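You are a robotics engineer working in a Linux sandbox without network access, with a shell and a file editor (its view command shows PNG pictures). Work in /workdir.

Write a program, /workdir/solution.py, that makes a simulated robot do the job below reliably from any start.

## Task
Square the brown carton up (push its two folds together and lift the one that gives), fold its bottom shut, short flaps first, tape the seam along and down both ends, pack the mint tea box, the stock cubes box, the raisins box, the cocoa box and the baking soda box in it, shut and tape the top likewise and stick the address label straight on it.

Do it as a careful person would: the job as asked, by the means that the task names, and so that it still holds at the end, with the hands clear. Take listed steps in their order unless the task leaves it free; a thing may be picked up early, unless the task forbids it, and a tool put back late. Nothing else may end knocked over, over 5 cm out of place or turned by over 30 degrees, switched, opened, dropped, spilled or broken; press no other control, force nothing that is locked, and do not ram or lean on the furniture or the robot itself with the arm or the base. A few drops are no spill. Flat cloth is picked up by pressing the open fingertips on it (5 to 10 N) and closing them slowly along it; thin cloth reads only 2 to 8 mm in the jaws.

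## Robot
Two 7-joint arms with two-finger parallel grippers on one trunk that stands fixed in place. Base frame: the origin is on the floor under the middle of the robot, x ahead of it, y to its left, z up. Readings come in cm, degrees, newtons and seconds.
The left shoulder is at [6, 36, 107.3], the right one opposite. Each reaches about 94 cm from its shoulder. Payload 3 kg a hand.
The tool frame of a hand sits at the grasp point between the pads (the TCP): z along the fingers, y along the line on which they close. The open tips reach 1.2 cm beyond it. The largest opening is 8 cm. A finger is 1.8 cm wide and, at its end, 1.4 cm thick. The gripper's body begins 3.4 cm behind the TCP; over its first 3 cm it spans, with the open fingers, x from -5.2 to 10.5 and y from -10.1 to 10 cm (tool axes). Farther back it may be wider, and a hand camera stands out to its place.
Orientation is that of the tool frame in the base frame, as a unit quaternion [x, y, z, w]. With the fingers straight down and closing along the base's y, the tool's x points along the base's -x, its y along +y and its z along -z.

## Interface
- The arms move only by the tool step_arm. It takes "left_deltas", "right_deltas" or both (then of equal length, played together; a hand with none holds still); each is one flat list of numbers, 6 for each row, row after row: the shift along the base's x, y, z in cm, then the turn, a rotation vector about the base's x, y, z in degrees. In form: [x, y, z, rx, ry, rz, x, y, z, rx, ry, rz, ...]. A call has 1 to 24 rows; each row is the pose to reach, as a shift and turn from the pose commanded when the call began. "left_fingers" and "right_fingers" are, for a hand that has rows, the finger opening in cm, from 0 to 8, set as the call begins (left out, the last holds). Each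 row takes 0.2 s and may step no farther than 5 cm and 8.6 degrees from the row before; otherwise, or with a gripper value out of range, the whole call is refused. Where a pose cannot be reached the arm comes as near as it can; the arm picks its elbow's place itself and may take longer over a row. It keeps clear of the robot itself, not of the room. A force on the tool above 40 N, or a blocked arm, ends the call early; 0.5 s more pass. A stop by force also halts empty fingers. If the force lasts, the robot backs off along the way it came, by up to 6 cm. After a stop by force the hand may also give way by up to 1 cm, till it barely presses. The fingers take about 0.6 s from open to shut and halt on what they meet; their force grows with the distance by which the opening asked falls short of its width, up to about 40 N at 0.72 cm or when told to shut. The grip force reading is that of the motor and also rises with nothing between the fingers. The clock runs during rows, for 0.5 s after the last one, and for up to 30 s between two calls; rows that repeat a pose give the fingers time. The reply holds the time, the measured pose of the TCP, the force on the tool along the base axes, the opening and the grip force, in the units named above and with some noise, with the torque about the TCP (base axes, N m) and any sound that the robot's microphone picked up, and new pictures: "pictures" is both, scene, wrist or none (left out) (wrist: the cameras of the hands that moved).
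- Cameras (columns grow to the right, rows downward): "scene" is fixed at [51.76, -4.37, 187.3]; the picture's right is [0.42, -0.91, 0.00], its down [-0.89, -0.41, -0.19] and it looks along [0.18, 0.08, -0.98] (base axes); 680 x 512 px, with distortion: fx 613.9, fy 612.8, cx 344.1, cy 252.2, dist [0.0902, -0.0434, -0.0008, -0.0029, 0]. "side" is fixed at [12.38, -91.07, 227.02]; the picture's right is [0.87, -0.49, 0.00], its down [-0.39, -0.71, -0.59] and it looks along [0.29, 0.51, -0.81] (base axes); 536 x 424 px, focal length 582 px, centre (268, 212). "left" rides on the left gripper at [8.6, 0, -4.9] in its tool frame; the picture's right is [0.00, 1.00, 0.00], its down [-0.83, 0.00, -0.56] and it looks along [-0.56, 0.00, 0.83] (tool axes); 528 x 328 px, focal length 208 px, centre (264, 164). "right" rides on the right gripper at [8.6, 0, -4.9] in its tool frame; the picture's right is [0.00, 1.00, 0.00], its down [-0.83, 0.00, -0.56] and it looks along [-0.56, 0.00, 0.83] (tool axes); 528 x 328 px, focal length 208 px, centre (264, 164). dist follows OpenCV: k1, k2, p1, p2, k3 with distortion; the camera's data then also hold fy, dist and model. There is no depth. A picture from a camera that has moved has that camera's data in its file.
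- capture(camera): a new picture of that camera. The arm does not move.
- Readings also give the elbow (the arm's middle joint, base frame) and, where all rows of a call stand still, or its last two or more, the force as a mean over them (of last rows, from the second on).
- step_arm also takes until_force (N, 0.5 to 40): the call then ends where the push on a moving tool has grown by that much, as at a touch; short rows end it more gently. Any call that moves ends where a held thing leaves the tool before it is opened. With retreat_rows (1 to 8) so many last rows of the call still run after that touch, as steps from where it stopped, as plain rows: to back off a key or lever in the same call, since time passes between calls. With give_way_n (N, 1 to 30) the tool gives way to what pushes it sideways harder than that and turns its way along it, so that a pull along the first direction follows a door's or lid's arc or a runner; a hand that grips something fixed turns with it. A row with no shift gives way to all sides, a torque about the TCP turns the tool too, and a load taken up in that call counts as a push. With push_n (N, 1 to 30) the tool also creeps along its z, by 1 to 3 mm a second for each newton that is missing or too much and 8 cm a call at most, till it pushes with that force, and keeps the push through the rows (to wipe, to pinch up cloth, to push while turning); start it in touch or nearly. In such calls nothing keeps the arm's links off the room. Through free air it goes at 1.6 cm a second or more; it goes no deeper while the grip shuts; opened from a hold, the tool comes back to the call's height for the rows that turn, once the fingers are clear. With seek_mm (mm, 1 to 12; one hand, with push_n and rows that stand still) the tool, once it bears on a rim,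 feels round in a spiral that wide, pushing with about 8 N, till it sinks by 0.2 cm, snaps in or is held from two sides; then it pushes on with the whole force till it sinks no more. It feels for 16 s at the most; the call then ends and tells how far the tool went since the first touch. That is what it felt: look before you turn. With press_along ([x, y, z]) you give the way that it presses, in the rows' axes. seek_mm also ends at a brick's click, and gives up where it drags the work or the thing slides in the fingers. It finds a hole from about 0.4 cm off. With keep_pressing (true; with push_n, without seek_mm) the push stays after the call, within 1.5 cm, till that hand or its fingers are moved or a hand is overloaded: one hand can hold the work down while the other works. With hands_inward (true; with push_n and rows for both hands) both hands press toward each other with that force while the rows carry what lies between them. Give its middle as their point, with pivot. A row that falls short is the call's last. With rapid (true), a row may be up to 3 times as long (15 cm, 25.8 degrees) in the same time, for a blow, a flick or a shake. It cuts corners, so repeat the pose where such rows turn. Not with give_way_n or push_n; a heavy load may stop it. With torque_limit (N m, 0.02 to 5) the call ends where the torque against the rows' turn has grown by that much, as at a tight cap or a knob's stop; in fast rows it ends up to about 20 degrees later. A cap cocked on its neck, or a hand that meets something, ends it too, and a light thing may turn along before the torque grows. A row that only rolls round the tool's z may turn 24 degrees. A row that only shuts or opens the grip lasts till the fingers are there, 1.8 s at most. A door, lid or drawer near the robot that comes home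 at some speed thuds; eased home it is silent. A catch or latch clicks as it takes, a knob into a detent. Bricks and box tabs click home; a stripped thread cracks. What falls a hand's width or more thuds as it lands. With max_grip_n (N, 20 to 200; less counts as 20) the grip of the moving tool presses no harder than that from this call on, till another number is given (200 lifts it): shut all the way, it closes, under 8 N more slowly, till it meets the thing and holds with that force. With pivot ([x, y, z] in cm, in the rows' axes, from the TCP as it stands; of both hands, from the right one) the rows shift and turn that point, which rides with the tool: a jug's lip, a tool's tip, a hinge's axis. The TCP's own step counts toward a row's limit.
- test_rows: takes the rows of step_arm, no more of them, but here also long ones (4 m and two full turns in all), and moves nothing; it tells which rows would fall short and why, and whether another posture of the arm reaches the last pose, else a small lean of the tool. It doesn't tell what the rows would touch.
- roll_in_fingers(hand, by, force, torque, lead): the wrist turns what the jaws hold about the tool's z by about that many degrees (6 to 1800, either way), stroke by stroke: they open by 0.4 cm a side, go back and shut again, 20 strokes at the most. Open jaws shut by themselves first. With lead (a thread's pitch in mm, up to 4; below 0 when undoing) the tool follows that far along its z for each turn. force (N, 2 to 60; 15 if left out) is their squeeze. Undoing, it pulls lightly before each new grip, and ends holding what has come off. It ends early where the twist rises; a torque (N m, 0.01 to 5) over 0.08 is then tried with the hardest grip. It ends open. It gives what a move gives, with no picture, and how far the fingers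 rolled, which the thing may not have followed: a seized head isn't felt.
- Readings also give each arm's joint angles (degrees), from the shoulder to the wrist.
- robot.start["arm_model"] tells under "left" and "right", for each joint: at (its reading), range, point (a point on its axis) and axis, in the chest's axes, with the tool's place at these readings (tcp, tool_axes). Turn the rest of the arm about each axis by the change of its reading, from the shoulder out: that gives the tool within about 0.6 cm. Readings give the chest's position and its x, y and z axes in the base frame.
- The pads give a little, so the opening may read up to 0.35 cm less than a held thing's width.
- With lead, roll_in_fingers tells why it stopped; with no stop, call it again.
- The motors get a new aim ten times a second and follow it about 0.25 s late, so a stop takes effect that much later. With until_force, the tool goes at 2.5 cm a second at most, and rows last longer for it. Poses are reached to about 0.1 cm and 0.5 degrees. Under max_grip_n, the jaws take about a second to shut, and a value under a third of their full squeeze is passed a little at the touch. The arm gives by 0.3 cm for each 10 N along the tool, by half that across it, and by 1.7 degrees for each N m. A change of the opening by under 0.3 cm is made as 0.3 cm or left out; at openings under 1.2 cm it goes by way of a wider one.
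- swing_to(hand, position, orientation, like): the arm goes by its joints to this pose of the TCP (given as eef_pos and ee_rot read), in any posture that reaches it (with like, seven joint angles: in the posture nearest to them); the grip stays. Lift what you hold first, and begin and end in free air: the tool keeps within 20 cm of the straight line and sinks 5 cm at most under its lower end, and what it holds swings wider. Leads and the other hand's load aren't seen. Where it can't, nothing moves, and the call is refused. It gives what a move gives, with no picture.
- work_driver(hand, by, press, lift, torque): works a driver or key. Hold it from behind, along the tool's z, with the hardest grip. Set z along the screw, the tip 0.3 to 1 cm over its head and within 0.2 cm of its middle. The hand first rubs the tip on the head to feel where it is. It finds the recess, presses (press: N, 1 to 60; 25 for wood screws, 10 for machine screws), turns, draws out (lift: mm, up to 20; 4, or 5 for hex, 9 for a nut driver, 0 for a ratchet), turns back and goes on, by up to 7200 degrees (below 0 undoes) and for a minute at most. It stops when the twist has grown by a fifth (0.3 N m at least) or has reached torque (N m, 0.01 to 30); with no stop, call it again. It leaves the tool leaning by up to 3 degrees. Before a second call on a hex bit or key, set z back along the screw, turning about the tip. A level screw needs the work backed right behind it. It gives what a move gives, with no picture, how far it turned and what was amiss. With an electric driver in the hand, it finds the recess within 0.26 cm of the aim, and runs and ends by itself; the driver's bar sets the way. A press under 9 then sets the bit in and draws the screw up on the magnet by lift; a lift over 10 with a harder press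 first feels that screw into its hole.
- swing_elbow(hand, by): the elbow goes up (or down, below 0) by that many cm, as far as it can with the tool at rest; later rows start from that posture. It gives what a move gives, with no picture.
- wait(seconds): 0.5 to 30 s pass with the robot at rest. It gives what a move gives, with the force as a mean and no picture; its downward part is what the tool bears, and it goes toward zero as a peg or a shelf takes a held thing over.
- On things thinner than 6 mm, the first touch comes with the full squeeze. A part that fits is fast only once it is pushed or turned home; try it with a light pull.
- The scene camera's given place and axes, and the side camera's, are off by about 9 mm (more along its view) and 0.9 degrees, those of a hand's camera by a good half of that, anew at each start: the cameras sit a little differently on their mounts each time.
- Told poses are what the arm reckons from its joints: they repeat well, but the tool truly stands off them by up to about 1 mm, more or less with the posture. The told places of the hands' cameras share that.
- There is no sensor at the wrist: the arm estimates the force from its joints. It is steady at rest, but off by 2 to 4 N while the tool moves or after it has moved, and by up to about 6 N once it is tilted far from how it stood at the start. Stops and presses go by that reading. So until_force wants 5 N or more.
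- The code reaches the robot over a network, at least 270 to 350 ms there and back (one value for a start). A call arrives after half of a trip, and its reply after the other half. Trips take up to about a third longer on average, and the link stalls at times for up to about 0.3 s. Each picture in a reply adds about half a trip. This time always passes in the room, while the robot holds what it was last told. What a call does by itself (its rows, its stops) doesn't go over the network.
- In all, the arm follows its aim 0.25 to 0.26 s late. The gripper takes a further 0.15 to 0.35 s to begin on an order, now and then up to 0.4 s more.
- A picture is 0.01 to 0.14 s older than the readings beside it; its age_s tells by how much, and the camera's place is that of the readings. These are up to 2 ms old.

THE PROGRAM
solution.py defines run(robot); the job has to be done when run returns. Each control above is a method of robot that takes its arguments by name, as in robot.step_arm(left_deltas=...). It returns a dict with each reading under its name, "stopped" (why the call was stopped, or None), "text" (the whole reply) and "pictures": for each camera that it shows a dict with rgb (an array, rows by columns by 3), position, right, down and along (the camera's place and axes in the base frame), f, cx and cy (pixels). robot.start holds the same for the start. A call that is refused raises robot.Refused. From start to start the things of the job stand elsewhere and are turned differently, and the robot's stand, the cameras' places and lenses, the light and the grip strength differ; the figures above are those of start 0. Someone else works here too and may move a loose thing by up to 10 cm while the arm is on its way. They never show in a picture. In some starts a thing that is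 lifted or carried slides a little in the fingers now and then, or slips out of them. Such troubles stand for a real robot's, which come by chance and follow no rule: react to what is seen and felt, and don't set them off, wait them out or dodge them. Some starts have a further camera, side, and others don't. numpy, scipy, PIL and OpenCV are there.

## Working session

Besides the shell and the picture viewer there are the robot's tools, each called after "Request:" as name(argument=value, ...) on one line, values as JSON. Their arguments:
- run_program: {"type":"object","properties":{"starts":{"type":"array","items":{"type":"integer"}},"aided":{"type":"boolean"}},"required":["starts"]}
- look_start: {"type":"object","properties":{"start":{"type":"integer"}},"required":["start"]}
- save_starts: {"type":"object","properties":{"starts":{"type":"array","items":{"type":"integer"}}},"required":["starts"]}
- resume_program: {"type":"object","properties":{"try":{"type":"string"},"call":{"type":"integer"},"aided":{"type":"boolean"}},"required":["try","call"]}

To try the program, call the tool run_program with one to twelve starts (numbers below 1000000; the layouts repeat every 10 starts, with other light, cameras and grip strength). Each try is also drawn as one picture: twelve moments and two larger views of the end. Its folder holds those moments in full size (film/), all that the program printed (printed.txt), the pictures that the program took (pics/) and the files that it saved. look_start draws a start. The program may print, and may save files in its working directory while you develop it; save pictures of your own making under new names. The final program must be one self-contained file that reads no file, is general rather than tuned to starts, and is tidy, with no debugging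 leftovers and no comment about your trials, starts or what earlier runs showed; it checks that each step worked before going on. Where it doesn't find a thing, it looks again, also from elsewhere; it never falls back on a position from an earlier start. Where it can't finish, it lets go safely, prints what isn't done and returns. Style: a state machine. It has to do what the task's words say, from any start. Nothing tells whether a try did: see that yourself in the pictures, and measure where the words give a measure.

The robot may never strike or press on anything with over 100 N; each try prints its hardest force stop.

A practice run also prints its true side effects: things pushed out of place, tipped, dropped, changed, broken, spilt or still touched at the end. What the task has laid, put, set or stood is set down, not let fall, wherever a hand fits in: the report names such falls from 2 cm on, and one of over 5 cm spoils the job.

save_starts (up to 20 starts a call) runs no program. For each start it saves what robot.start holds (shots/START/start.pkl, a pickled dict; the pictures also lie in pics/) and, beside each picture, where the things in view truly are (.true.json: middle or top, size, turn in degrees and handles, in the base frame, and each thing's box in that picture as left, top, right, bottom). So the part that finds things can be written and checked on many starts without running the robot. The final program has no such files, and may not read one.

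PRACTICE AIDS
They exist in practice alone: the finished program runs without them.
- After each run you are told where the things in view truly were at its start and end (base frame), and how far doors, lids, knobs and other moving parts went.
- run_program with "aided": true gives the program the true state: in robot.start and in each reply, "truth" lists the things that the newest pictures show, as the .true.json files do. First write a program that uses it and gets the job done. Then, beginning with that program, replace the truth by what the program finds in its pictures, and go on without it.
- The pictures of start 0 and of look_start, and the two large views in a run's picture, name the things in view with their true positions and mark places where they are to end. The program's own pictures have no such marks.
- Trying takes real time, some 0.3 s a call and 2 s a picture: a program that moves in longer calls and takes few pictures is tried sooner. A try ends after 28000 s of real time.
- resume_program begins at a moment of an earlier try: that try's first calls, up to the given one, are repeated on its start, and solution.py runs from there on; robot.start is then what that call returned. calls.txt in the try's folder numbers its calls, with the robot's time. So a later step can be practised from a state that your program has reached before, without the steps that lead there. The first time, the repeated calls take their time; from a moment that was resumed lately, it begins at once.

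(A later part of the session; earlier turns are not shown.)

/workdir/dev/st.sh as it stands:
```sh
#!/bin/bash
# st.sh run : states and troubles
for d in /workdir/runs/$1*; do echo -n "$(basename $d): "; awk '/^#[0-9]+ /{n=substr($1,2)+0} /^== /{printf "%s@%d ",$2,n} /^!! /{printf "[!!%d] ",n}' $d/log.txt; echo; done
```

Request:
run_program(starts=[50,51,52,53,54,55,56,57,58,59], aided=true)

```text
start 50: the program ran to its end; ended at 1311 s after 572 calls; force stops 0; side effects: none; picture: runs/101_start50/film.png
truly, at the start (base frame, cm): brown carton middle [72.5, 9.3, 74.2], turned -103.0 degrees; mint tea box middle [76.3, 29.6, 76.0], turned 160.0 degrees; brown carton inside top [68.2, 10.3, 81.8], turned -103.0 degrees; stock cubes box middle [65.1, 37.7, 75.3], turned 131.0 degrees; raisins box middle [93.8, 38.0, 75.6], turned -46.0 degrees; cocoa box middle [76.9, 38.8, 76.0], turned 24.0 degrees; baking soda box middle [88.9, 29.0, 75.5], turned 17.0 degrees; address label middle [62.3, -39.7, 81.5], turned -101.0 degrees; brown carton back bottom flap middle [60.5, -3.4, 75.1], turned to 0.0 degrees (shut 90.0, open 0.0); brown carton right bottom flap middle [60.1, -6.9, 74.4], turned to -0.0 degrees (shut 90.0, open 0.0); brown carton back wall middle [69.1, -5.4, 75.1], turned to 178.0 degrees (shut 90.0, open 0.0); brown carton front bottom flap middle [63.8, 11.2, 74.2], turned to 0.0 degrees (shut 90.0, open 0.0); brown carton left bottom flap middle [65.0, 14.6, 74.8], turned to 0.0 degrees (shut 90.0, open 0.0); brown carton back top flap middle [77.8, -7.3, 75.1], turned to 0.0 degrees (shut 90.0, open 0.0); brown carton left wall middle [73.3, 12.7, 74.8], turned to 2.0 degrees (shut 90.0, open 0.0); brown carton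 front top flap middle [81.2, 7.3, 74.2], turned to 0.0 degrees (shut 90.0, open 0.0)
truly, at the end (base frame, cm): brown carton middle [66.8, 6.4, 79.2], turned -10.0 degrees; mint tea box middle [66.4, 2.7, 76.3], turned -100.0 degrees; brown carton inside top [65.4, -1.2, 74.8], turned -10.0 degrees; stock cubes box middle [65.1, -5.1, 75.6], turned -101.0 degrees; raisins box middle [65.2, -5.3, 78.5], turned 80.0 degrees; cocoa box middle [66.5, 2.7, 80.3], turned 80.0 degrees; baking soda box middle [65.1, -5.4, 81.6], turned 80.0 degrees; address label middle [66.2, 2.3, 84.5], turned -101.0 degrees; label feeder middle [64.8, -40.1, 77.7], turned -101.0 degrees
truly, parts that move: brown carton back bottom flap turns from 90 (shut) to 0 (open) degrees: 0 at the start, -2.4 to 90.3 on the way, 90 at the end; brown carton right bottom flap turns from 90 (shut) to 0 (open) degrees: -0 at the start, -0 to 149.3 on the way, 89.8 at the end; brown carton back wall turns from 90 (shut) to 0 (open) degrees: 178 at the start, 45 to 178 on the way, 92.6 at the end; brown carton front bottom flap turns from 90 (shut) to 0 (open) degrees: 0 at the start, -1.4 to 90.4 on the way, 90 at the end; brown carton left bottom flap turns from 90 (shut) to 0 (open) degrees: 0 at the start, 0 to 159.5 on the way, 93 at the end; brown carton back top flap turns from 90 (shut) to 0 (open) degrees: 0 at the start, -86 to 90.3 on the way, 90.2 at the end; brown carton left wall turns from 90 (shut) to 0 (open) degrees: 2 at the start, 2 to 135 on the way, 87.4 at the end; brown carton front top flap turns from 90 (shut) to 0 (open) degrees: 0 at the start, -82.8 to 90.4 on the way, 90.4 at the end
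pack: the raisins is not in the fingers
pack: a move ended early: stopped in row 3 (left hand): the held thing left the tool; the commanded pose is now the measured one
recover: the raisins has left the fingers
pack: a move ended early: stopped in row 16 (left hand): the held thing left the tool; the commanded pose is now the measured one
recover: the baking soda has left the fingers
start_tape: the gun has slid in the fingers
The carton is packed, taped and labelled.

start 51: the program ran to its end; ended at 1721 s after 721 calls; force stops 0; side effects: none; picture: runs/101_start51/film.png
truly, at the start (base frame, cm): brown carton middle [71.0, 15.5, 74.2], turned -90.0 degrees; mint tea box middle [83.2, 30.3, 76.0], turned 168.0 degrees; brown carton inside top [66.5, 15.5, 81.8], turned -90.0 degrees; stock cubes box middle [59.7, 45.1, 75.3], turned 111.0 degrees; raisins box middle [69.4, 36.4, 75.6], turned 167.0 degrees; cocoa box middle [82.6, 39.1, 76.0], turned 175.0 degrees; baking soda box middle [89.3, 21.3, 75.5], turned -49.0 degrees; address label middle [74.1, -33.5, 81.5], turned -95.0 degrees; brown carton back bottom flap middle [62.1, 0.5, 75.1], turned to 0.0 degrees (shut 90.0, open 0.0); brown carton back wall middle [71.0, 0.5, 75.1], turned to 178.0 degrees (shut 90.0, open 0.0); brown carton front bottom flap middle [62.1, 15.5, 74.2], turned to 0.0 degrees (shut 90.0, open 0.0); green tape gun middle [70.5, -17.2, 76.9], turned -7.0 degrees; brown carton left bottom flap middle [62.5, 19.0, 74.8], turned to 0.0 degrees (shut 90.0, open 0.0); brown carton back top flap middle [79.9, 0.5, 75.1], turned to 0.0 degrees (shut 90.0, open 0.0); brown carton left wall middle [71.0, 19.0, 74.8], turned to 2.0 degrees (shut 90.0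, open 0.0)
truly, at the end (base frame, cm): brown carton middle [62.9, 11.7, 86.6], turned 171.0 degrees; mint tea box middle [71.5, 44.7, 76.0], turned -180.0 degrees; brown carton inside top [61.7, 4.1, 91.1], turned 171.0 degrees; stock cubes box middle [59.7, 45.1, 75.3], turned 111.0 degrees; raisins box middle [69.4, 36.4, 75.6], turned 167.0 degrees; cocoa box middle [82.6, 39.1, 76.0], turned 175.0 degrees; baking soda box middle [89.3, 21.3, 75.5], turned -49.0 degrees; address label middle [74.1, -33.5, 81.5], turned -95.0 degrees; brown carton right wall middle [50.4, 5.8, 86.6], turned to 87.4 degrees (shut 90.0, open 0.0); brown carton right bottom flap middle [54.1, 5.1, 91.0], turned to 94.3 degrees (shut 90.0, open 0.0); brown carton front bottom flap middle [62.3, 7.9, 91.7], turned to 90.3 degrees (shut 90.0, open 0.0); brown carton right top flap middle [50.4, 5.9, 78.2], turned to -0.0 degrees (shut 90.0, open 0.0); yellow ramekin middle [61.0, -48.0, 75.6], turned -90.0 degrees; brown carton back wall middle [60.0, -3.4, 86.6], turned to 92.6 degrees (shut 90.0, open 0.0); brown carton back bottom flap middle [60.5, 0.4, 91.7], turned to 90.4 degrees (shut 90.0, open 0.0); brown carton front top flap middle [62.9, 11.7, 77.8], turned to 0.3 degrees (shut 90.0, open 0.0)
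truly, parts that move: brown carton back bottom flap turns from 90 (shut) to 0 (open) degrees: 0 at the start, -2.2 to 90.4 on the way, 90.4 at the end; brown carton back wall turns from 90 (shut) to 0 (open) degrees: 178 at the start, 45 to 178 on the way, 92.6 at the end; brown carton front bottom flap turns from 90 (shut) to 0 (open) degrees: 0 at the start, -1.4 to 90.3 on the way, 90.3 at the end; brown carton left bottom flap turns from 90 (shut) to 0 (open) degrees: 0 at the start, 0 to 151.4 on the way, 91.1 at the end; brown carton back top flap turns from 90 (shut) to 0 (open) degrees: 0 at the start, 0 to 1.8 on the way, 0.6 at the end; brown carton left wall turns from 90 (shut) to 0 (open) degrees: 2 at the start, 2 to 135 on the way, 87.4 at the end; brown carton right wall turns from 90 (shut) to 0 (open) degrees: 2 at the start, 2 to 135 on the way, 87.4 at the end; brown carton right bottom flap turns from 90 (shut) to 0 (open) degrees: -0 at the start, -0 to 156.5 on the way, 94.3 at the end
start_tape: the tape does not stick
check_tape: tape is missing
check_tape: tape is missing
start_tape: the tape does not stick
check_tape: tape is missing
start_tape: the tape does not stick
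start_tape: the tape does not stick
start_tape: the tape does not stick
start_tape: the tape does not stick
check_tape: tape is missing
check_tape: tape is missing
start_tape: the tape does not stick
Not done: tape its bottom; pack the boxes; fold its top shut; tape its top; stick the label on

start 52: the program ran to its end; ended at 1049 s after 476 calls; force stops 0; side effects: none; picture: runs/101_start52/film.png
truly, at the start (base frame, cm): brown carton middle [67.9, -2.0, 74.2], turned -70.0 degrees; mint tea box middle [75.6, 26.7, 76.0], turned -86.0 degrees; brown carton inside top [63.7, -3.5, 81.8], turned -70.0 degrees; stock cubes box middle [63.5, 16.4, 75.3], turned -5.0 degrees; raisins box middle [65.0, 30.9, 75.6], turned 44.0 degrees; cocoa box middle [92.5, 30.8, 76.0], turned 11.0 degrees; baking soda box middle [88.5, 19.9, 75.5], turned 106.0 degrees; address label middle [65.4, -49.0, 81.5], turned -90.0 degrees; brown carton back bottom flap middle [64.6, -19.1, 75.1], turned to 0.0 degrees (shut 90.0, open 0.0); brown carton front bottom flap middle [59.5, -5.0, 74.2], turned to 0.0 degrees (shut 90.0, open 0.0); brown carton left bottom flap middle [58.7, -1.6, 74.8], turned to 0.0 degrees (shut 90.0, open 0.0); brown carton back wall middle [73.0, -16.1, 75.1], turned to 178.0 degrees (shut 90.0, open 0.0); brown carton left wall middle [66.7, 1.3, 74.8], turned to 2.0 degrees (shut 90.0, open 0.0); brown carton left top flap middle [74.7, 4.2, 74.8], turned to 0.0 degrees (shut 90.0, open 0.0); green tape gun middle [78.1, -33.3, 76.9], turned -2.0 degrees; brown carton front top flap middle [76.2, 1.1, 74.2], turned to 0.0 degrees (shut 90.0, open 0.0)
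truly, at the end (base frame, cm): brown carton middle [66.9, 6.6, 79.2], turned -12.0 degrees; mint tea box middle [66.4, 2.8, 76.3], turned -102.0 degrees; brown carton inside top [65.3, -1.0, 74.8], turned -12.0 degrees; stock cubes box middle [65.0, -4.8, 75.6], turned 78.0 degrees; raisins box middle [64.9, -5.1, 78.5], turned 78.0 degrees; cocoa box middle [66.6, 2.8, 80.3], turned 78.0 degrees; baking soda box middle [64.9, -5.2, 81.6], turned 78.0 degrees; address label middle [65.9, 2.3, 84.5], turned -102.0 degrees
truly, parts that move: brown carton back bottom flap turns from 90 (shut) to 0 (open) degrees: 0 at the start, -2.3 to 90.4 on the way, 90 at the end; brown carton front bottom flap turns from 90 (shut) to 0 (open) degrees: 0 at the start, -1.4 to 90.4 on the way, 90 at the end; brown carton left bottom flap turns from 90 (shut) to 0 (open) degrees: 0 at the start, 0 to 155.2 on the way, 90.8 at the end; brown carton back wall turns from 90 (shut) to 0 (open) degrees: 178 at the start, 45 to 178 on the way, 92.5 at the end; brown carton left wall turns from 90 (shut) to 0 (open) degrees: 2 at the start, 2 to 135 on the way, 87.5 at the end; brown carton left top flap turns from 90 (shut) to 0 (open) degrees: 0 at the start, -39.3 to 156.9 on the way, 94.8 at the end; brown carton front top flap turns from 90 (shut) to 0 (open) degrees: 0 at the start, -84.1 to 90.4 on the way, 90.3 at the end; brown carton right bottom flap turns from 90 (shut) to 0 (open) degrees: -0 at the start, -0 to 154.8 on the way, 90.6 at the end
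pack: the raisins is not in the fingers
The carton is packed, taped and labelled.

start 53: the program ran to its end; ended at 1063 s after 438 calls; force stops 7, the hardest at 40 N; side effects: none; picture: runs/101_start53/film.png
truly, at the start (base frame, cm): brown carton middle [71.0, 20.5, 74.2], turned -90.0 degrees; mint tea box middle [57.7, 35.3, 76.0], turned -165.0 degrees; brown carton inside top [66.5, 20.5, 81.8], turned -90.0 degrees; stock cubes box middle [62.7, 50.3, 75.3], turned -129.0 degrees; raisins box middle [88.7, 26.0, 75.6], turned -89.0 degrees; cocoa box middle [69.6, 39.8, 76.0], turned -124.0 degrees; baking soda box middle [84.0, 48.5, 75.5], turned -159.0 degrees; address label middle [61.5, -28.0, 81.5], turned -90.0 degrees; brown carton back bottom flap middle [62.1, 5.5, 75.1], turned to 0.0 degrees (shut 90.0, open 0.0); brown carton back wall middle [71.0, 5.5, 75.1], turned to 178.0 degrees (shut 90.0, open 0.0); green tape gun middle [72.9, -14.5, 76.9], turned 0.0 degrees; label feeder middle [64.1, -28.0, 77.7], turned -90.0 degrees; brown carton front bottom flap middle [62.1, 20.5, 74.2], turned to 0.0 degrees (shut 90.0, open 0.0); brown carton back top flap middle [79.9, 5.5, 75.1], turned to 0.0 degrees (shut 90.0, open 0.0); brown carton left bottom flap middle [62.5, 24.0, 74.8], turned to 0.0 degrees (shut 90.0, open 0.0); brown carton left wall middle [71.0, 24.0, 74.8], turned to 2.0 degrees (shut 90.0, open 0.0)
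truly, at the end (base frame, cm): brown carton middle [61.4, 12.9, 79.3], turned -3.0 degrees; mint tea box middle [61.6, 9.2, 76.4], turned -93.0 degrees; brown carton inside top [61.0, 5.2, 74.8], turned -3.0 degrees; stock cubes box middle [61.3, 1.3, 75.6], turned -92.0 degrees; raisins box middle [61.2, 1.1, 78.5], turned 88.0 degrees; cocoa box middle [61.4, 9.2, 80.4], turned 87.0 degrees; baking soda box middle [61.2, 1.7, 81.6], turned 88.0 degrees; address label middle [61.5, -28.0, 81.5], turned -90.0 degrees; brown carton front top flap middle [61.5, 16.6, 85.3], turned to -75.0 degrees (shut 90.0, open 0.0); brown carton left top flap middle [54.0, 5.7, 83.6], turned to 95.1 degrees (shut 90.0, open 0.0); label feeder middle [64.1, -28.0, 77.7], turned -90.0 degrees; yellow ramekin middle [61.0, -43.0, 75.6], turned -90.0 degrees; brown carton left wall middle [50.2, 5.7, 79.2], turned to 87.4 degrees (shut 90.0, open 0.0); drawer peg middle [59.0, -56.9, 78.9], turned -90.0 degrees; brown carton back top flap middle [61.2, -5.3, 86.9], turned to -46.9 degrees (shut 90.0, open 0.0); drawer peg middle [59.0, -61.1, 78.9], turned -90.0 degrees
truly, parts that move: brown carton back bottom flap turns from 90 (shut) to 0 (open) degrees: 0 at the start, -2.3 to 90.4 on the way, 89.9 at the end; brown carton back wall turns from 90 (shut) to 0 (open) degrees: 178 at the start, 45 to 178 on the way, 92.6 at the end; brown carton front bottom flap turns from 90 (shut) to 0 (open) degrees: 0 at the start, -1.4 to 90.4 on the way, 89.9 at the end; brown carton back top flap turns from 90 (shut) to 0 (open) degrees: 0 at the start, -83.6 to 1.6 on the way, -46.9 at the end; brown carton left bottom flap turns from 90 (shut) to 0 (open) degrees: 0 at the start, 0 to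 152.6 on the way, 89.7 at the end; brown carton left wall turns from 90 (shut) to 0 (open) degrees: 2 at the start, 2 to 135 on the way, 87.4 at the end; brown carton right bottom flap turns from 90 (shut) to 0 (open) degrees: -0 at the start, -0 to 154.7 on the way, 90.2 at the end; brown carton right wall turns from 90 (shut) to 0 (open) degrees: 2 at the start, 2 to 135 on the way, 87.4 at the end
fold_long_flaps: a move ended early: stopped in row 24 (right hand): the force on the tool changed by as much as was asked; the commanded pose now lies on the row's line, as far along as the tool got
fold_long_flaps: a move ended early: stopped in row 5 (right hand): the force on the tool passed its limit at 40 N (the readings are from after the stop); the commanded pose is now the measured one
fold_long_flaps: a move ended early: stopped in row 5 (right hand): the force on the tool passed its limit at 40 N (the readings are from after the stop); the commanded pose is now the measured one
fold_long_flaps: a move ended early: stopped in row 5 (right hand): the force on the tool passed its limit at 40 N (the readings are from after the stop); the commanded pose is now the measured one
fold_long_flaps: a move ended early: stopped in row 5 (right hand): the force on the tool passed its limit at 40 N (the readings are from after the stop); the commanded pose is now the measured one
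fold_long_flaps: a move ended early: stopped in row 5 (right hand): the force on the tool passed its limit at 40 N (the readings are from after the stop); the commanded pose is now the measured one
fold_long_flaps: a move ended early: stopped in row 5 (right hand): the force on the tool passed its limit at 40 N (the readings are from after the stop); the commanded pose is now the measured one
fold_long_flaps: a move ended early: stopped in row 5 (right hand): the force on the tool passed its limit at 40 N (the readings are from after the stop); the commanded pose is now the measured one
Not done: fold its top shut; tape its top; stick the label on

start 54: the program ran to its end; ended at 1361 s after 621 calls; force stops 0; side effects: none; picture: runs/101_start54/film.png
truly, at the start (base frame, cm): mint tea box middle [86.2, 22.9, 76.0], turned 31.0 degrees; brown carton inside top [61.2, 16.1, 81.8], turned -94.0 degrees; stock cubes box middle [67.4, 44.1, 75.3], turned -78.0 degrees; raisins box middle [84.2, 9.3, 75.6], turned 16.0 degrees; cocoa box middle [78.7, 45.8, 76.0], turned -113.0 degrees; baking soda box middle [91.5, 34.9, 75.5], turned -95.0 degrees; address label middle [61.5, -33.0, 81.5], turned -90.0 degrees; brown carton back bottom flap middle [55.6, 1.5, 75.1], turned to 0.0 degrees (shut 90.0, open 0.0); brown carton right bottom flap middle [55.8, -2.0, 74.4], turned to -0.0 degrees (shut 90.0, open 0.0); brown carton left bottom flap middle [57.4, 19.9, 74.8], turned to 0.0 degrees (shut 90.0, open 0.0); brown carton front bottom flap middle [56.8, 16.5, 74.2], turned to 0.0 degrees (shut 90.0, open 0.0); brown carton back wall middle [64.5, 0.8, 75.1], turned to 178.0 degrees (shut 90.0, open 0.0); brown carton right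 wall middle [64.2, -2.7, 74.4], turned to 2.0 degrees (shut 90.0, open 0.0); brown carton left wall middle [65.9, 19.3, 74.8], turned to 2.0 degrees (shut 90.0, open 0.0)
truly, at the end (base frame, cm): brown carton middle [64.5, 7.9, 86.6], turned 174.0 degrees; mint tea box middle [86.2, 22.9, 76.0], turned 31.0 degrees; brown carton inside top [63.8, 0.3, 91.1], turned 174.0 degrees; stock cubes box middle [67.4, 44.1, 75.3], turned -78.0 degrees; raisins box middle [83.4, 33.6, 75.6], turned 93.0 degrees; cocoa box middle [78.7, 45.8, 76.0], turned -113.0 degrees; baking soda box middle [91.5, 34.9, 75.5], turned -95.0 degrees; address label middle [61.5, -33.0, 81.5], turned -90.0 degrees; label feeder middle [64.1, -33.0, 77.7], turned -90.0 degrees; brown carton right wall middle [52.4, 1.4, 86.6], turned to 88.5 degrees (shut 90.0, open 0.0); brown carton right bottom flap middle [56.2, 0.9, 91.0], turned to 94.4 degrees (shut 90.0, open 0.0); yellow ramekin middle [61.0, -48.0, 75.6], turned -90.0 degrees; brown carton back wall middle [62.6, -7.4, 86.6], turned to 91.5 degrees (shut 90.0, open 0.0); brown carton back bottom flap middle [63.0, -3.6, 91.7], turned to 90.4 degrees (shut 90.0, open 0.0); brown carton front bottom flap middle [64.1, 4.1, 91.7], turned to 90.4 degrees (shut 90.0, open 0.0); drawer peg middle [59.0, -61.9, 78.9], turned -90.0 degrees
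truly, parts that move: brown carton back bottom flap turns from 90 (shut) to 0 (open) degrees: 0 at the start, -2.5 to 90.5 on the way, 90.4 at the end; brown carton right bottom flap turns from 90 (shut) to 0 (open) degrees: -0 at the start, -0 to 156.9 on the way, 94.4 at the end; brown carton left bottom flap turns from 90 (shut) to 0 (open) degrees: 0 at the start, 0 to 151.9 on the way, 91.9 at the end; brown carton front bottom flap turns from 90 (shut) to 0 (open) degrees: 0 at the start, -1.4 to 90.4 on the way, 90.4 at the end; brown carton back wall turns from 90 (shut) to 0 (open) degrees: 178 at the start, 45 to 178 on the way, 91.5 at the end; brown carton right wall turns from 90 (shut) to 0 (open) degrees: 2 at the start, 2 to 135 on the way, 88.5 at the end; brown carton left wall turns from 90 (shut) to 0 (open) degrees: 2 at the start, 2 to 135 on the way, 88.5 at the end; brown carton back top flap turns from 90 (shut) to 0 (open) degrees: 0 at the start, 0 to 1.4 on the way, 0.8 at the end
check_tape: tape is missing
check_tape: tape is missing
check_tape: tape is missing
check_tape: tape is missing
check_tape: tape is missing
check_tape: tape is missing
check_tape: tape is missing
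Not done: tape its bottom; pack the boxes; fold its top shut; tape its top; stick the label on

start 55: the program ran to its end; ended at 966 s after 434 calls; force stops 0; side effects: none; picture: runs/101_start55/film.png
truly, at the start (base frame, cm): brown carton middle [71.0, 10.5, 74.2], turned -90.0 degrees; mint tea box middle [62.8, 29.2, 76.0], turned 9.0 degrees; brown carton inside top [66.5, 10.5, 81.8], turned -90.0 degrees; stock cubes box middle [54.2, 34.7, 75.3], turned 86.0 degrees; raisins box middle [75.8, 28.9, 75.6], turned 68.0 degrees; cocoa box middle [81.0, 42.4, 76.0], turned 73.0 degrees; baking soda box middle [87.4, 31.5, 75.5], turned -64.0 degrees; address label middle [61.5, -38.0, 81.5], turned -90.0 degrees; brown carton back wall middle [71.0, -4.5, 75.1], turned to 178.0 degrees (shut 90.0, open 0.0); green tape gun middle [72.9, -24.5, 76.9], turned 0.0 degrees; brown carton back bottom flap middle [62.1, -4.5, 75.1], turned to 0.0 degrees (shut 90.0, open 0.0); brown carton back top flap middle [79.9, -4.5, 75.1], turned to 0.0 degrees (shut 90.0, open 0.0); label feeder middle [64.1, -38.0, 77.7], turned -90.0 degrees; brown carton front bottom flap middle [62.1, 10.5, 74.2], turned to 0.0 degrees (shut 90.0, open 0.0); brown carton front top flap middle [79.9, 10.5, 74.2], turned to 0.0 degrees (shut 90.0, open 0.0); brown carton left wall middle [71.0, 14.0, 74.8], turned to 2.0 degrees (shut 90.0, open 0.0)
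truly, at the end (base frame, cm): brown carton middle [64.9, 6.5, 79.2], turned -7.0 degrees; mint tea box middle [64.6, 2.8, 76.4], turned -97.0 degrees; brown carton inside top [64.0, -1.1, 74.8], turned -7.0 degrees; stock cubes box middle [63.7, -4.9, 75.6], turned 83.0 degrees; raisins box middle [63.7, -5.1, 78.5], turned 83.0 degrees; cocoa box middle [64.6, 2.8, 80.3], turned 83.0 degrees; baking soda box middle [63.7, -5.2, 81.6], turned -97.0 degrees; address label middle [64.6, 2.3, 84.5], turned -97.0 degrees; label feeder middle [64.1, -38.0, 77.7], turned -90.0 degrees; yellow ramekin middle [61.0, -53.0, 75.6], turned -90.0 degrees
truly, parts that move: brown carton back wall turns from 90 (shut) to 0 (open) degrees: 178 at the start, 45 to 178 on the way, 92.5 at the end; brown carton back bottom flap turns from 90 (shut) to 0 (open) degrees: 0 at the start, -2.4 to 90.5 on the way, 90 at the end; brown carton back top flap turns from 90 (shut) to 0 (open) degrees: 0 at the start, -84.1 to 90.4 on the way, 90.2 at the end; brown carton front bottom flap turns from 90 (shut) to 0 (open) degrees: 0 at the start, -1.4 to 90.4 on the way, 90 at the end; brown carton front top flap turns from 90 (shut) to 0 (open) degrees: 0 at the start, -85.1 to 90.4 on the way, 90.4 at the end; brown carton left wall turns from 90 (shut) to 0 (open) degrees: 2 at the start, 2 to 135 on the way, 87.5 at the end; brown carton left bottom flap turns from 90 (shut) to 0 (open) degrees: 0 at the start, 0 to 151.6 on the way, 89.7 at the end; brown carton left top flap turns from 90 (shut) to 0 (open) degrees: 0 at the start, -37.7 to 156.7 on the way, 94.6 at the end
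pack: the stock cubes is not in the fingers
The carton is packed, taped and labelled.

start 56: the program ran to its end; ended at 1079 s after 473 calls; force stops 0; side effects: none; picture: runs/101_start56/film.png
truly, at the start (base frame, cm): brown carton middle [64.7, 11.6, 74.2], turned -82.0 degrees; mint tea box middle [60.7, 31.1, 76.0], turned 122.0 degrees; brown carton inside top [60.3, 11.0, 81.8], turned -82.0 degrees; stock cubes box middle [58.1, 41.6, 75.3], turned -165.0 degrees; raisins box middle [73.4, 32.3, 75.6], turned 95.0 degrees; cocoa box middle [70.2, 41.3, 76.0], turned -153.0 degrees; baking soda box middle [86.9, 29.4, 75.5], turned 37.0 degrees; address label middle [63.2, -39.3, 81.5], turned -84.0 degrees; brown carton back bottom flap middle [58.1, -4.5, 75.1], turned to 0.0 degrees (shut 90.0, open 0.0); green tape gun middle [69.1, -23.8, 76.9], turned -1.0 degrees; brown carton back wall middle [66.9, -3.2, 75.1], turned to 178.0 degrees (shut 90.0, open 0.0); brown carton left bottom flap middle [55.8, 13.9, 74.8], turned to 0.0 degrees (shut 90.0, open 0.0); brown carton left wall middle [64.2, 15.1, 74.8], turned to 2.0 degrees (shut 90.0, open 0.0); brown carton front bottom flap middle [55.9, 10.4, 74.2], turned to 0.0 degrees (shut 90.0, open 0.0); brown carton back top flap middle [75.6, -1.9, 75.1], turned to 0.0 degrees (shut 90.0, open 0.0); brown carton left top flap middle [72.6, 16.3, 74.8], turned to 0.0 degrees (shut 90.0, open 0.0)
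truly, at the end (base frame, cm): brown carton middle [66.6, 5.5, 79.2], turned -7.0 degrees; mint tea box middle [66.4, 1.8, 76.3], turned 83.0 degrees; brown carton inside top [65.7, -2.2, 74.8], turned -7.0 degrees; stock cubes box middle [65.6, -6.1, 75.6], turned -97.0 degrees; raisins box middle [65.5, -6.3, 78.5], turned -97.0 degrees; cocoa box middle [66.5, 1.7, 80.3], turned 83.0 degrees; baking soda box middle [65.5, -6.3, 81.6], turned -97.0 degrees; address label middle [66.2, 1.4, 84.5], turned -97.0 degrees; label feeder middle [65.8, -39.1, 77.7], turned -84.0 degrees; yellow ramekin middle [61.0, -53.0, 75.6], turned -90.0 degrees
truly, parts that move: brown carton back bottom flap turns from 90 (shut) to 0 (open) degrees: 0 at the start, -2.3 to 90.4 on the way, 90 at the end; brown carton back wall turns from 90 (shut) to 0 (open) degrees: 178 at the start, 45 to 178 on the way, 92.6 at the end; brown carton left bottom flap turns from 90 (shut) to 0 (open) degrees: 0 at the start, 0 to 154.2 on the way, 89.9 at the end; brown carton left wall turns from 90 (shut) to 0 (open) degrees: 2 at the start, 2 to 135 on the way, 87.4 at the end; brown carton front bottom flap turns from 90 (shut) to 0 (open) degrees: 0 at the start, -1.4 to 90.4 on the way, 90 at the end; brown carton back top flap turns from 90 (shut) to 0 (open) degrees: 0 at the start, -85.2 to 90.4 on the way, 90.3 at the end; brown carton left top flap turns from 90 (shut) to 0 (open) degrees: 0 at the start, -37.6 to 156.7 on the way, 94.6 at the end; brown carton right bottom flap turns from 90 (shut) to 0 (open) degrees: -0 at the start, -0 to 153.5 on the way, 89.8 at the end
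pack: the mint tea is not in the fingers
pack: a move ended early: stopped in row 4 (left hand): the held thing left the tool; the commanded pose is now the measured one
The carton is packed, taped and labelled.

start 57: the program ran to its end; ended at 1059 s after 485 calls; force stops 0; side effects: none; picture: runs/101_start57/film.png
truly, at the start (base frame, cm): brown carton middle [68.4, 10.9, 74.2], turned -78.0 degrees; mint tea box middle [63.6, 31.1, 76.0], turned 95.0 degrees; brown carton inside top [64.0, 10.0, 81.8], turned -78.0 degrees; stock cubes box middle [92.8, 29.0, 75.3], turned 89.0 degrees; raisins box middle [77.1, 30.0, 75.6], turned 73.0 degrees; cocoa box middle [74.3, 39.8, 76.0], turned -95.0 degrees; baking soda box middle [92.9, 38.8, 75.5], turned -155.0 degrees; address label middle [66.5, -39.2, 81.5], turned -99.0 degrees; brown carton back bottom flap middle [62.7, -5.6, 75.1], turned to 0.0 degrees (shut 90.0, open 0.0); brown carton back wall middle [71.4, -3.8, 75.1], turned to 178.0 degrees (shut 90.0, open 0.0); green tape gun middle [78.5, -23.2, 76.9], turned -3.0 degrees; label feeder middle [69.1, -39.6, 77.7], turned -99.0 degrees; brown carton back top flap middle [80.1, -2.0, 75.1], turned to 0.0 degrees (shut 90.0, open 0.0); brown carton front bottom flap middle [59.7, 9.1, 74.2], turned to 0.0 degrees (shut 90.0, open 0.0); brown carton left bottom flap middle [59.3, 12.6, 74.8], turned to 0.0 degrees (shut 90.0, open 0.0); brown carton left wall middle [67.7, 14.3, 74.8], turned to 2.0 degrees (shut 90.0, open 0.0)
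truly, at the end (base frame, cm): brown carton middle [68.0, 6.4, 79.2], turned -13.0 degrees; mint tea box middle [67.5, 2.5, 76.3], turned 77.0 degrees; brown carton inside top [66.3, -1.1, 74.8], turned -13.0 degrees; stock cubes box middle [65.9, -4.8, 75.6], turned -103.0 degrees; raisins box middle [65.8, -5.1, 78.5], turned -103.0 degrees; cocoa box middle [67.7, 2.6, 80.3], turned -103.0 degrees; baking soda box middle [65.7, -5.2, 81.6], turned 77.0 degrees; address label middle [66.8, 2.4, 84.5], turned -104.0 degrees; label feeder middle [69.0, -39.6, 77.7], turned -99.0 degrees
truly, parts that move: brown carton back bottom flap turns from 90 (shut) to 0 (open) degrees: 0 at the start, -2.3 to 90.4 on the way, 90 at the end; brown carton back wall turns from 90 (shut) to 0 (open) degrees: 178 at the start, 45 to 178 on the way, 92.6 at the end; brown carton back top flap turns from 90 (shut) to 0 (open) degrees: 0 at the start, -83.6 to 90.4 on the way, 90.2 at the end; brown carton front bottom flap turns from 90 (shut) to 0 (open) degrees: 0 at the start, -1.4 to 90.4 on the way, 90 at the end; brown carton left bottom flap turns from 90 (shut) to 0 (open) degrees: 0 at the start, 0 to 159.2 on the way, 92.8 at the end; brown carton left wall turns from 90 (shut) to 0 (open) degrees: 2 at the start, 2 to 135 on the way, 87.4 at the end; brown carton right bottom flap turns from 90 (shut) to 0 (open) degrees: -0 at the start, -0 to 149.7 on the way, 89.8 at the end; brown carton right wall turns from 90 (shut) to 0 (open) degrees: 2 at the start, 2 to 135 on the way, 87.4 at the end
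pack: a move ended early: out of reach
pack: a move ended early: stopped in row 3 (left hand): the held thing left the tool; the commanded pose is now the measured one
recover: the raisins has left the fingers
The carton is packed, taped and labelled.

start 58: the program ran to its end; ended at 1045 s after 463 calls; force stops 0; side effects: none; picture: runs/101_start58/film.png
truly, at the start (base frame, cm): brown carton middle [71.0, 10.5, 74.2], turned -90.0 degrees; mint tea box middle [67.2, 27.9, 76.0], turned 135.0 degrees; brown carton inside top [66.6, 10.5, 81.8], turned -90.0 degrees; stock cubes box middle [90.6, 25.7, 75.3], turned 81.0 degrees; raisins box middle [58.2, 30.1, 75.6], turned -82.0 degrees; cocoa box middle [71.9, 39.6, 76.0], turned -143.0 degrees; baking soda box middle [55.1, 16.6, 75.5], turned 72.0 degrees; address label middle [66.9, -38.9, 81.5], turned -106.0 degrees; brown carton back bottom flap middle [62.1, -4.5, 75.1], turned to 0.0 degrees (shut 90.0, open 0.0); brown carton right bottom flap middle [62.5, -8.0, 74.4], turned to -0.0 degrees (shut 90.0, open 0.0); brown carton left bottom flap middle [62.5, 14.0, 74.8], turned to 0.0 degrees (shut 90.0, open 0.0); brown carton right wall middle [71.0, -8.0, 74.4], turned to 2.0 degrees (shut 90.0, open 0.0); brown carton back wall middle [71.0, -4.5, 75.1], turned to 178.0 degrees (shut 90.0, open 0.0); brown carton front bottom flap middle [62.1, 10.5, 74.2], turned to 0.0 degrees (shut 90.0, open 0.0); brown carton left wall middle [71.0, 14.0, 74.8], turned to 2.0 degrees (shut 90.0, open 0.0); green tape gun middle [77.3, -21.5, 76.9], turned -2.0 degrees
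truly, at the end (base frame, cm): brown carton middle [66.4, 7.2, 79.2], turned -7.0 degrees; mint tea box middle [66.4, 3.5, 76.4], turned -97.0 degrees; brown carton inside top [65.5, -0.4, 74.8], turned -7.0 degrees; stock cubes box middle [65.5, -4.2, 75.6], turned 83.0 degrees; cocoa box middle [66.4, 3.4, 80.4], turned 83.0 degrees; baking soda box middle [65.4, -4.6, 81.6], turned 83.0 degrees; address label middle [67.3, 3.0, 84.5], turned -97.0 degrees; yellow ramekin middle [61.0, -53.0, 75.6], turned -90.0 degrees; label feeder middle [69.4, -39.7, 77.7], turned -106.0 degrees
truly, parts that move: brown carton back bottom flap turns from 90 (shut) to 0 (open) degrees: 0 at the start, -2.4 to 90.4 on the way, 90 at the end; brown carton right bottom flap turns from 90 (shut) to 0 (open) degrees: -0 at the start, -0 to 156.7 on the way, 91.4 at the end; brown carton left bottom flap turns from 90 (shut) to 0 (open) degrees: 0 at the start, 0 to 152.9 on the way, 89.7 at the end; brown carton right wall turns from 90 (shut) to 0 (open) degrees: 2 at the start, 2 to 134.5 on the way, 87.5 at the end; brown carton back wall turns from 90 (shut) to 0 (open) degrees: 178 at the start, 45.5 to 178 on the way, 92.5 at the end; brown carton front bottom flap turns from 90 (shut) to 0 (open) degrees: 0 at the start, -1.4 to 90.4 on the way, 90 at the end; brown carton left wall turns from 90 (shut) to 0 (open) degrees: 2 at the start, 2 to 134.5 on the way, 87.5 at the end; brown carton right top flap turns from 90 (shut) to 0 (open) degrees: -0 at the start, -37.9 to 150.9 on the way, 91 at the end
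fold_long_flaps: a move ended early: stopped in row 24 (left hand): the force on the tool changed by as much as was asked; the commanded pose now lies on the row's line, as far along as the tool got
fold_long_flaps: a move ended early: stopped in row 24 (right hand): the force on the tool changed by as much as was asked; the commanded pose now lies on the row's line, as far along as the tool got
pack: a move ended early: stopped in row 4 (left hand): the held thing left the tool; the commanded pose is now the measured one
The carton is packed, taped and labelled.

start 59: the program ran to its end; ended at 2054 s after 951 calls; force stops 1, the hardest at 40 N; side effects: none; picture: runs/101_start59/film.png
truly, at the start (base frame, cm): brown carton middle [71.0, 5.5, 74.2], turned -90.0 degrees; mint tea box middle [88.3, 26.6, 76.0], turned 0.0 degrees; brown carton inside top [66.5, 5.5, 81.8], turned -90.0 degrees; stock cubes box middle [63.3, 37.8, 75.3], turned -98.0 degrees; raisins box middle [73.5, 26.0, 75.6], turned -38.0 degrees; cocoa box middle [83.9, 36.7, 76.0], turned -64.0 degrees; baking soda box middle [89.7, 19.0, 75.5], turned -88.0 degrees; address label middle [61.5, -43.0, 81.5], turned -90.0 degrees; brown carton back bottom flap middle [62.1, -9.5, 75.1], turned to 0.0 degrees (shut 90.0, open 0.0); green tape gun middle [72.9, -29.5, 76.9], turned 0.0 degrees; brown carton back wall middle [71.0, -9.5, 75.1], turned to 178.0 degrees (shut 90.0, open 0.0); label feeder middle [64.1, -43.0, 77.7], turned -90.0 degrees; brown carton back top flap middle [79.9, -9.5, 75.1], turned to 0.0 degrees (shut 90.0, open 0.0); brown carton left bottom flap middle [62.5, 9.0, 74.8], turned to 0.0 degrees (shut 90.0, open 0.0); brown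 carton front bottom flap middle [62.1, 5.5, 74.2], turned to 0.0 degrees (shut 90.0, open 0.0); brown carton left wall middle [71.0, 9.0, 74.8], turned to 2.0 degrees (shut 90.0, open 0.0)
truly, at the end (base frame, cm): brown carton middle [67.1, 5.4, 79.2], turned -8.0 degrees; mint tea box middle [66.9, 1.6, 76.3], turned 82.0 degrees; brown carton inside top [66.0, -2.2, 74.8], turned -8.0 degrees; stock cubes box middle [65.7, -6.1, 75.6], turned 81.0 degrees; raisins box middle [65.7, -6.3, 78.5], turned 82.0 degrees; cocoa box middle [66.9, 1.6, 80.3], turned 82.0 degrees; baking soda box middle [65.6, -6.4, 81.6], turned -98.0 degrees; address label middle [66.1, 1.4, 84.5], turned -99.0 degrees; label feeder middle [64.1, -43.0, 77.7], turned -90.0 degrees
truly, parts that move: brown carton back bottom flap turns from 90 (shut) to 0 (open) degrees: 0 at the start, -2.4 to 90.4 on the way, 90 at the end; brown carton back wall turns from 90 (shut) to 0 (open) degrees: 178 at the start, 45 to 178 on the way, 92.4 at the end; brown carton back top flap turns from 90 (shut) to 0 (open) degrees: 0 at the start, -84.4 to 90.4 on the way, 90.3 at the end; brown carton left bottom flap turns from 90 (shut) to 0 (open) degrees: 0 at the start, 0 to 153.1 on the way, 89.7 at the end; brown carton front bottom flap turns from 90 (shut) to 0 (open) degrees: 0 at the start, -1.4 to 90.4 on the way, 90 at the end; brown carton left wall turns from 90 (shut) to 0 (open) degrees: 2 at the start, 2 to 135 on the way, 87.6 at the end; brown carton right bottom flap turns from 90 (shut) to 0 (open) degrees: -0 at the start, -0 to 155.7 on the way, 90.7 at the end; brown carton right wall turns from 90 (shut) to 0 (open) degrees: 2 at the start, 2 to 135 on the way, 87.5 at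 the end
check_tape: tape is missing
return_gun: a move ended early: stopped in row 15 (right hand): the force on the tool passed its limit at 40 N (the readings are from after the stop); the commanded pose is now the measured one
check_tape: tape is missing
check_tape: tape is missing
check_tape: tape is missing
check_tape: tape is missing
check_tape: tape is missing
The carton is packed, taped and labelled.
```

```bash
cd /workdir; dev/st.sh 101_start54 | head -40; cat dev/lg.sh; cat dev/sh.py | head -30
```

```text
101_start54: survey@0 make_room@14 make_room@24 slide_flat@24 square_up@24 stand_up@41 fold_short_flaps@57 fold_long_flaps@67 take_gun@78 start_tape@95 tape_seam@110 end_tape@120 return_gun@130 check_tape@141 [!!152] recover@152 take_gun@157 start_tape@173 tape_seam@188 end_tape@198 return_gun@208 check_tape@219 [!!230] recover@230 take_gun@235 start_tape@251 tape_seam@266 end_tape@276 return_gun@286 check_tape@297 [!!308] recover@308 take_gun@313 start_tape@329 tape_seam@344 end_tape@354 return_gun@364 check_tape@375 [!!386] recover@386 take_gun@391 start_tape@407 tape_seam@422 end_tape@432 return_gun@442 check_tape@453 [!!464] recover@464 take_gun@469 start_tape@485 tape_seam@500 end_tape@510 return_gun@520 check_tape@531 [!!542] recover@542 take_gun@547 start_tape@563 tape_seam@578 end_tape@588 return_gun@598 check_tape@609 [!!620] 
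#!/bin/bash
# lg.sh run(048_start0) from-call to-call [width] [q] : compact log
awk -v a=$2 -v b=$3 '/^#[0-9]+ /{n=substr($1,2)+0} n>=a&&n<=b' /workdir/runs/$1*/log.txt | grep -v " capture " | grep -v "^   carton" | sed -E 's/ t=[0-9.]+//; s/step_arm //; s/ +/ /g; s/\[ /[/g; s/left_fingers/lf/; s/right_fingers/rf/; s/stops so far: [0-9]+ ;//; s/\((left|right) hand\): the force on the tool changed.*/TOUCH/; s/out of reach, approached as far as the arm can/OOR/; s/the commanded pose.*//; s/ n=[0-9]+//g; s/\. /.0 /g; s/\(1 is at the shoulder\)//' | sed -E "s/ o=[0-9.]+//g; s/\\.0 \\]/.0]/g" | ( case "$5" in q) sed -E 's/ M=\[[^]]*\]//g';; m) sed -E 's/ q=\[[^]]*\]//g';; *) sed -E 's/ [qM]=\[[^]]*\]//g';; esac ) | cut -c1-${4:-220}
exec(open('/workdir/dev/vo.py').read())
run=sys.argv[1]; ns=sorted(int(f[-7:-4]) for f in glob.glob(f'/workdir/runs/{run}*/view_*.pkl'))
a=sys.argv[2]
ns=[n for n in ns if int(a.split('-')[0])<=n<=int(a.split('-')[1])] if '-' in a else [int(n) for n in a.split(',')]
k=float(sys.argv[3]) if len(sys.argv)>3 else 0.75
vs=[getview(run,n) for n in ns]; print([(n,v.cam) for n,v in zip(ns,vs)])
sheet([cv2.resize(np.clip(v.rgb if v.cam!='scene' else v.rgb[90:418,80:608],0,255).astype(np.uint8),None,fx=k,fy=k,interpolation=cv2.INTER_AREA if k<1 else cv2.INTER_CUBIC) for v in vs],cols=int(sys.argv[4]) if len(sys.argv)>4 else 3)
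```

```bash
cd /workdir; dev/lg.sh 101_start54 95 152 200; python3 dev/sh.py 101_start54 97-152 0.8 4
```

```text
#95 |r p=[73.2 -20.7 78.5] F=[0.0 -0.2 -3.1] 
== start_tape
#96 |r p=[78.9 -18.9 98.8] F=[4.8 0.0 -2.1] 
#97 |r p=[79.1 -18.9 97.4] F=[4.6 0.0 -1.4] 
#98 |r p=[79.1 -18.9 97.4] F=[4.5 -0.4 -1.4] 
#99 swing_elbow hand=right by=25 |r p=[79.1 -18.9 97.5] F=[5.4 -0.4 -1.3] right hand OOR: row 1
 fit carton 1 views [63.3 0.8 -8.6 89.6 52.5 95.5 52.3 93.1] -> [63.3 0.9 -8.6 89.6 52.4 95.5 52.4 93.1] 0.95
#101 lf=4.0 |l p=[54.9 2.1 100.3] F=[-1.6 -1.7 1.6] 
#102 |l p=[55.0 2.0 93.3] F=[-0.8 -2.0 8.9] 
 fit carton 2 views [63.3 0.8 -8.6 89.6 90.0 90.0 90.0 90.0] -> [63.1 0.2 -5.7 89.6 90.0 90.0 90.0 90.0] 0.83
 fit ? 1 views [0 0 0 0 0] -> [0.0 0.0 -0.9 0.2 0.1] 1.00
#106 |r p=[81.8 -0.9 104.9] F=[6.1 -1.2 -2.2] 
 fit ? 1 views [0 0 0 0 0] -> [-0.0 0.1 -0.8 0.2 0.1] 1.00
#108 |r p=[79.5 -0.6 104.8] F=[5.7 -0.8 -2.5] 
#109 |r p=[77.2 -0.4 104.9] F=[11.2 -0.3 -1.5] heard: rip
#110 |r p=[76.6 -0.5 109.8] F=[9.8 -1.1 -2.0] heard: rip
== tape_seam
#111 |r p=[74.3 -0.1 112.2] F=[6.2 -0.9 -1.7] 
 fit ? 1 views [0 0 0 0 0] -> [0.2 -0.0 -1.2 0.2 0.2] 1.00
#113 until_force=6 |r p=[74.2 -0.1 111.3] F=[5.4 -1.0 0.6] heard: rip ; stopped in row 14 TOUCH
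#114 |r p=[68.3 0.6 111.2] F=[6.4 0.2 7.5] heard: rip, rip
#115 |l p=[69.5 4.8 95.4] F=[0.0 -0.6 0.7] 
#116 |l p=[69.5 4.8 95.4] F=[0.4 -0.7 0.9] 
#117 swing_elbow hand=left by=25 |l p=[69.5 4.8 95.4] F=[-1.0 -0.3 0.7] left hand OOR: row 1
#118 |l p=[69.6 4.7 93.4] F=[-4.9 0.1 15.5] 
#120 |r p=[55.4 1.8 110.7] F=[4.1 0.4 2.9] heard: rip, rip, rip
== end_tape
#121 |r p=[32.7 4.2 97.3] F=[5.4 -0.8 -1.4] 
#122 |l p=[67.1 -0.3 93.3] F=[-2.3 -2.6 9.9] 
 fit carton 2 views [63.1 0.2 -5.7 89.6 90.0 90.0 90.0 90.0] -> [63.0 0.3 -6.4 89.6 90.0 90.0 90.0 90.0] 0.83
 fit ? 1 views [0 0 0 0 0] -> [0.6 -0.4 4.5 0.1 -0.4] 0.91
#126 |r p=[34.2 5.0 93.4] F=[-0.5 0.5 0.8] 
 fit ? 1 views [0 0 0 0 0] -> [-0.0 -0.4 4.1 0.1 1.4] 0.91
#128 |r p=[43.8 3.9 104.0] F=[2.4 1.3 -2.4] heard: snap
#129 |r p=[41.1 4.2 104.0] F=[6.7 0.5 -1.5] 
#130 |l p=[69.4 21.7 101.5] F=[0.4 -0.9 0.1] 
== return_gun
#131 |r p=[72.8 -20.9 92.4] F=[0.4 1.2 -3.7] 
#132 |r p=[72.8 -21.0 78.5] F=[-1.2 0.3 0.3] 
#133 until_force=7 |r p=[72.9 -20.9 76.0] F=[-0.3 1.0 0.9] stopped in row 16 TOUCH
#134 rf=4.2 |r p=[72.8 -21.0 76.0] F=[-0.1 0.6 1.2] 
#135 |r p=[73.2 -20.9 81.0] F=[0.6 0.4 0.8] 
#136 |r p=[73.4 -20.9 82.8] F=[0.9 0.6 0.5] 
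#137 until_force=10 |r p=[73.5 -20.9 78.4] F=[0.3 -0.4 1.4] 
#138 rf=0.0 |r p=[73.5 -21.0 78.4] F=[0.0 -0.2 1.4] 
#139 |r p=[69.5 -21.0 78.4] F=[0.7 -0.8 0.9] 
#140 rf=4.2 |r p=[69.5 -20.9 78.4] F=[1.7 -0.3 1.0] 
#141 |r p=[69.5 -20.9 83.4] F=[1.2 -0.5 -0.2] 
== check_tape
#142 |l p=[56.1 16.1 108.0] F=[-1.3 -0.9 0.2] |r p=[52.9 -13.6 107.9] F=[0.4 -0.3 0.5] 
 fit carton 3 views [63.0 0.3 -6.4 89.6 90.0 90.0 90.0 90.0] -> [63.1 0.3 -6.3 89.2 86.3 90.0 86.9 90.0] 0.92
 fit carton 3 views [63.1 0.3 -6.3 89.2 86.3 90.0 86.9 90.0] -> [63.1 0.3 -6.3 89.1 86.2 90.0 86.8 90.0] 0.92
 fit carton 3 views [63.1 0.3 -6.3 89.2 -55.0 90.0 86.9 90.0] -> [63.2 0.4 -6.6 89.4 -59.6 90.0 86.6 90.0] 0.70
 fit carton 3 views [63.1 0.3 -6.3 89.2 -20.0 90.0 86.9 90.0] -> [63.2 0.4 -6.6 89.3 -19.6 90.0 86.7 90.0] 0.70
 fit carton 3 views [63.1 0.3 -6.3 89.2 15.0 90.0 86.9 90.0] -> [63.1 0.3 -6.3 89.1 10.0 90.0 86.4 90.0] 0.79
 fit carton 3 views [63.1 0.3 -6.3 89.2 50.0 90.0 86.9 90.0] -> [63.1 0.3 -6.2 89.1 85.0 90.0 86.8 90.0] 0.92
 fit carton 3 views [63.1 0.3 -6.3 89.1 86.2 90.0 86.8 90.0] -> [63.1 0.3 -6.3 89.1 86.2 90.0 86.8 90.0] 0.92
 fit carton 3 views [63.1 0.3 -6.3 89.1 86.2 90.0 -55.0 90.0] -> [63.1 0.3 -6.0 88.9 86.0 90.0 -47.9 90.0] 0.67
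 fit carton 3 views [63.1 0.3 -6.3 89.1 86.2 90.0 -20.0 90.0] -> [63.1 0.3 -6.2 89.1 86.7 90.0 -0.9 90.0] 0.76
 fit carton 3 views [63.1 0.3 -6.3 89.1 86.2 90.0 15.0 90.0] -> [63.2 0.4 -6.3 89.1 85.9 90.0 38.1 90.0] 0.81
 fit carton 3 views [63.1 0.3 -6.3 89.1 86.2 90.0 50.0 90.0] -> [63.1 0.3 -6.3 89.2 86.2 90.0 85.6 90.0] 0.92
#146 |r p=[36.0 -34.0 106.] F=[0.7 -0.1 0.4] 
#147 swing_to hand=right |r p=[36.1 -34.0 106.0] F=[0.9 -0.5 1.6] 
#148 lf=8.0 |l p=[50.9 1.6 99.9] F=[-0.2 0.7 0.1] 
#150 |l p=[36.0 33.9 106.0] F=[-2.1 -1.1 -0.6] 
#151 rf=8.0 |r p=[75.5 -1.0 99.8] F=[0.5 0.4 1.1] 
!! tape is missing
== recover
[(100, 'scene'), (103, 'left'), (104, 'scene'), (105, 'right'), (107, 'right'), (112, 'right'), (119, 'right'), (123, 'left'), (124, 'scene'), (125, 'right'), (127, 'right'), (143, 'left'), (144, 'right'), (145, 'scene'), (149, 'left'), (152, 'right')]
```

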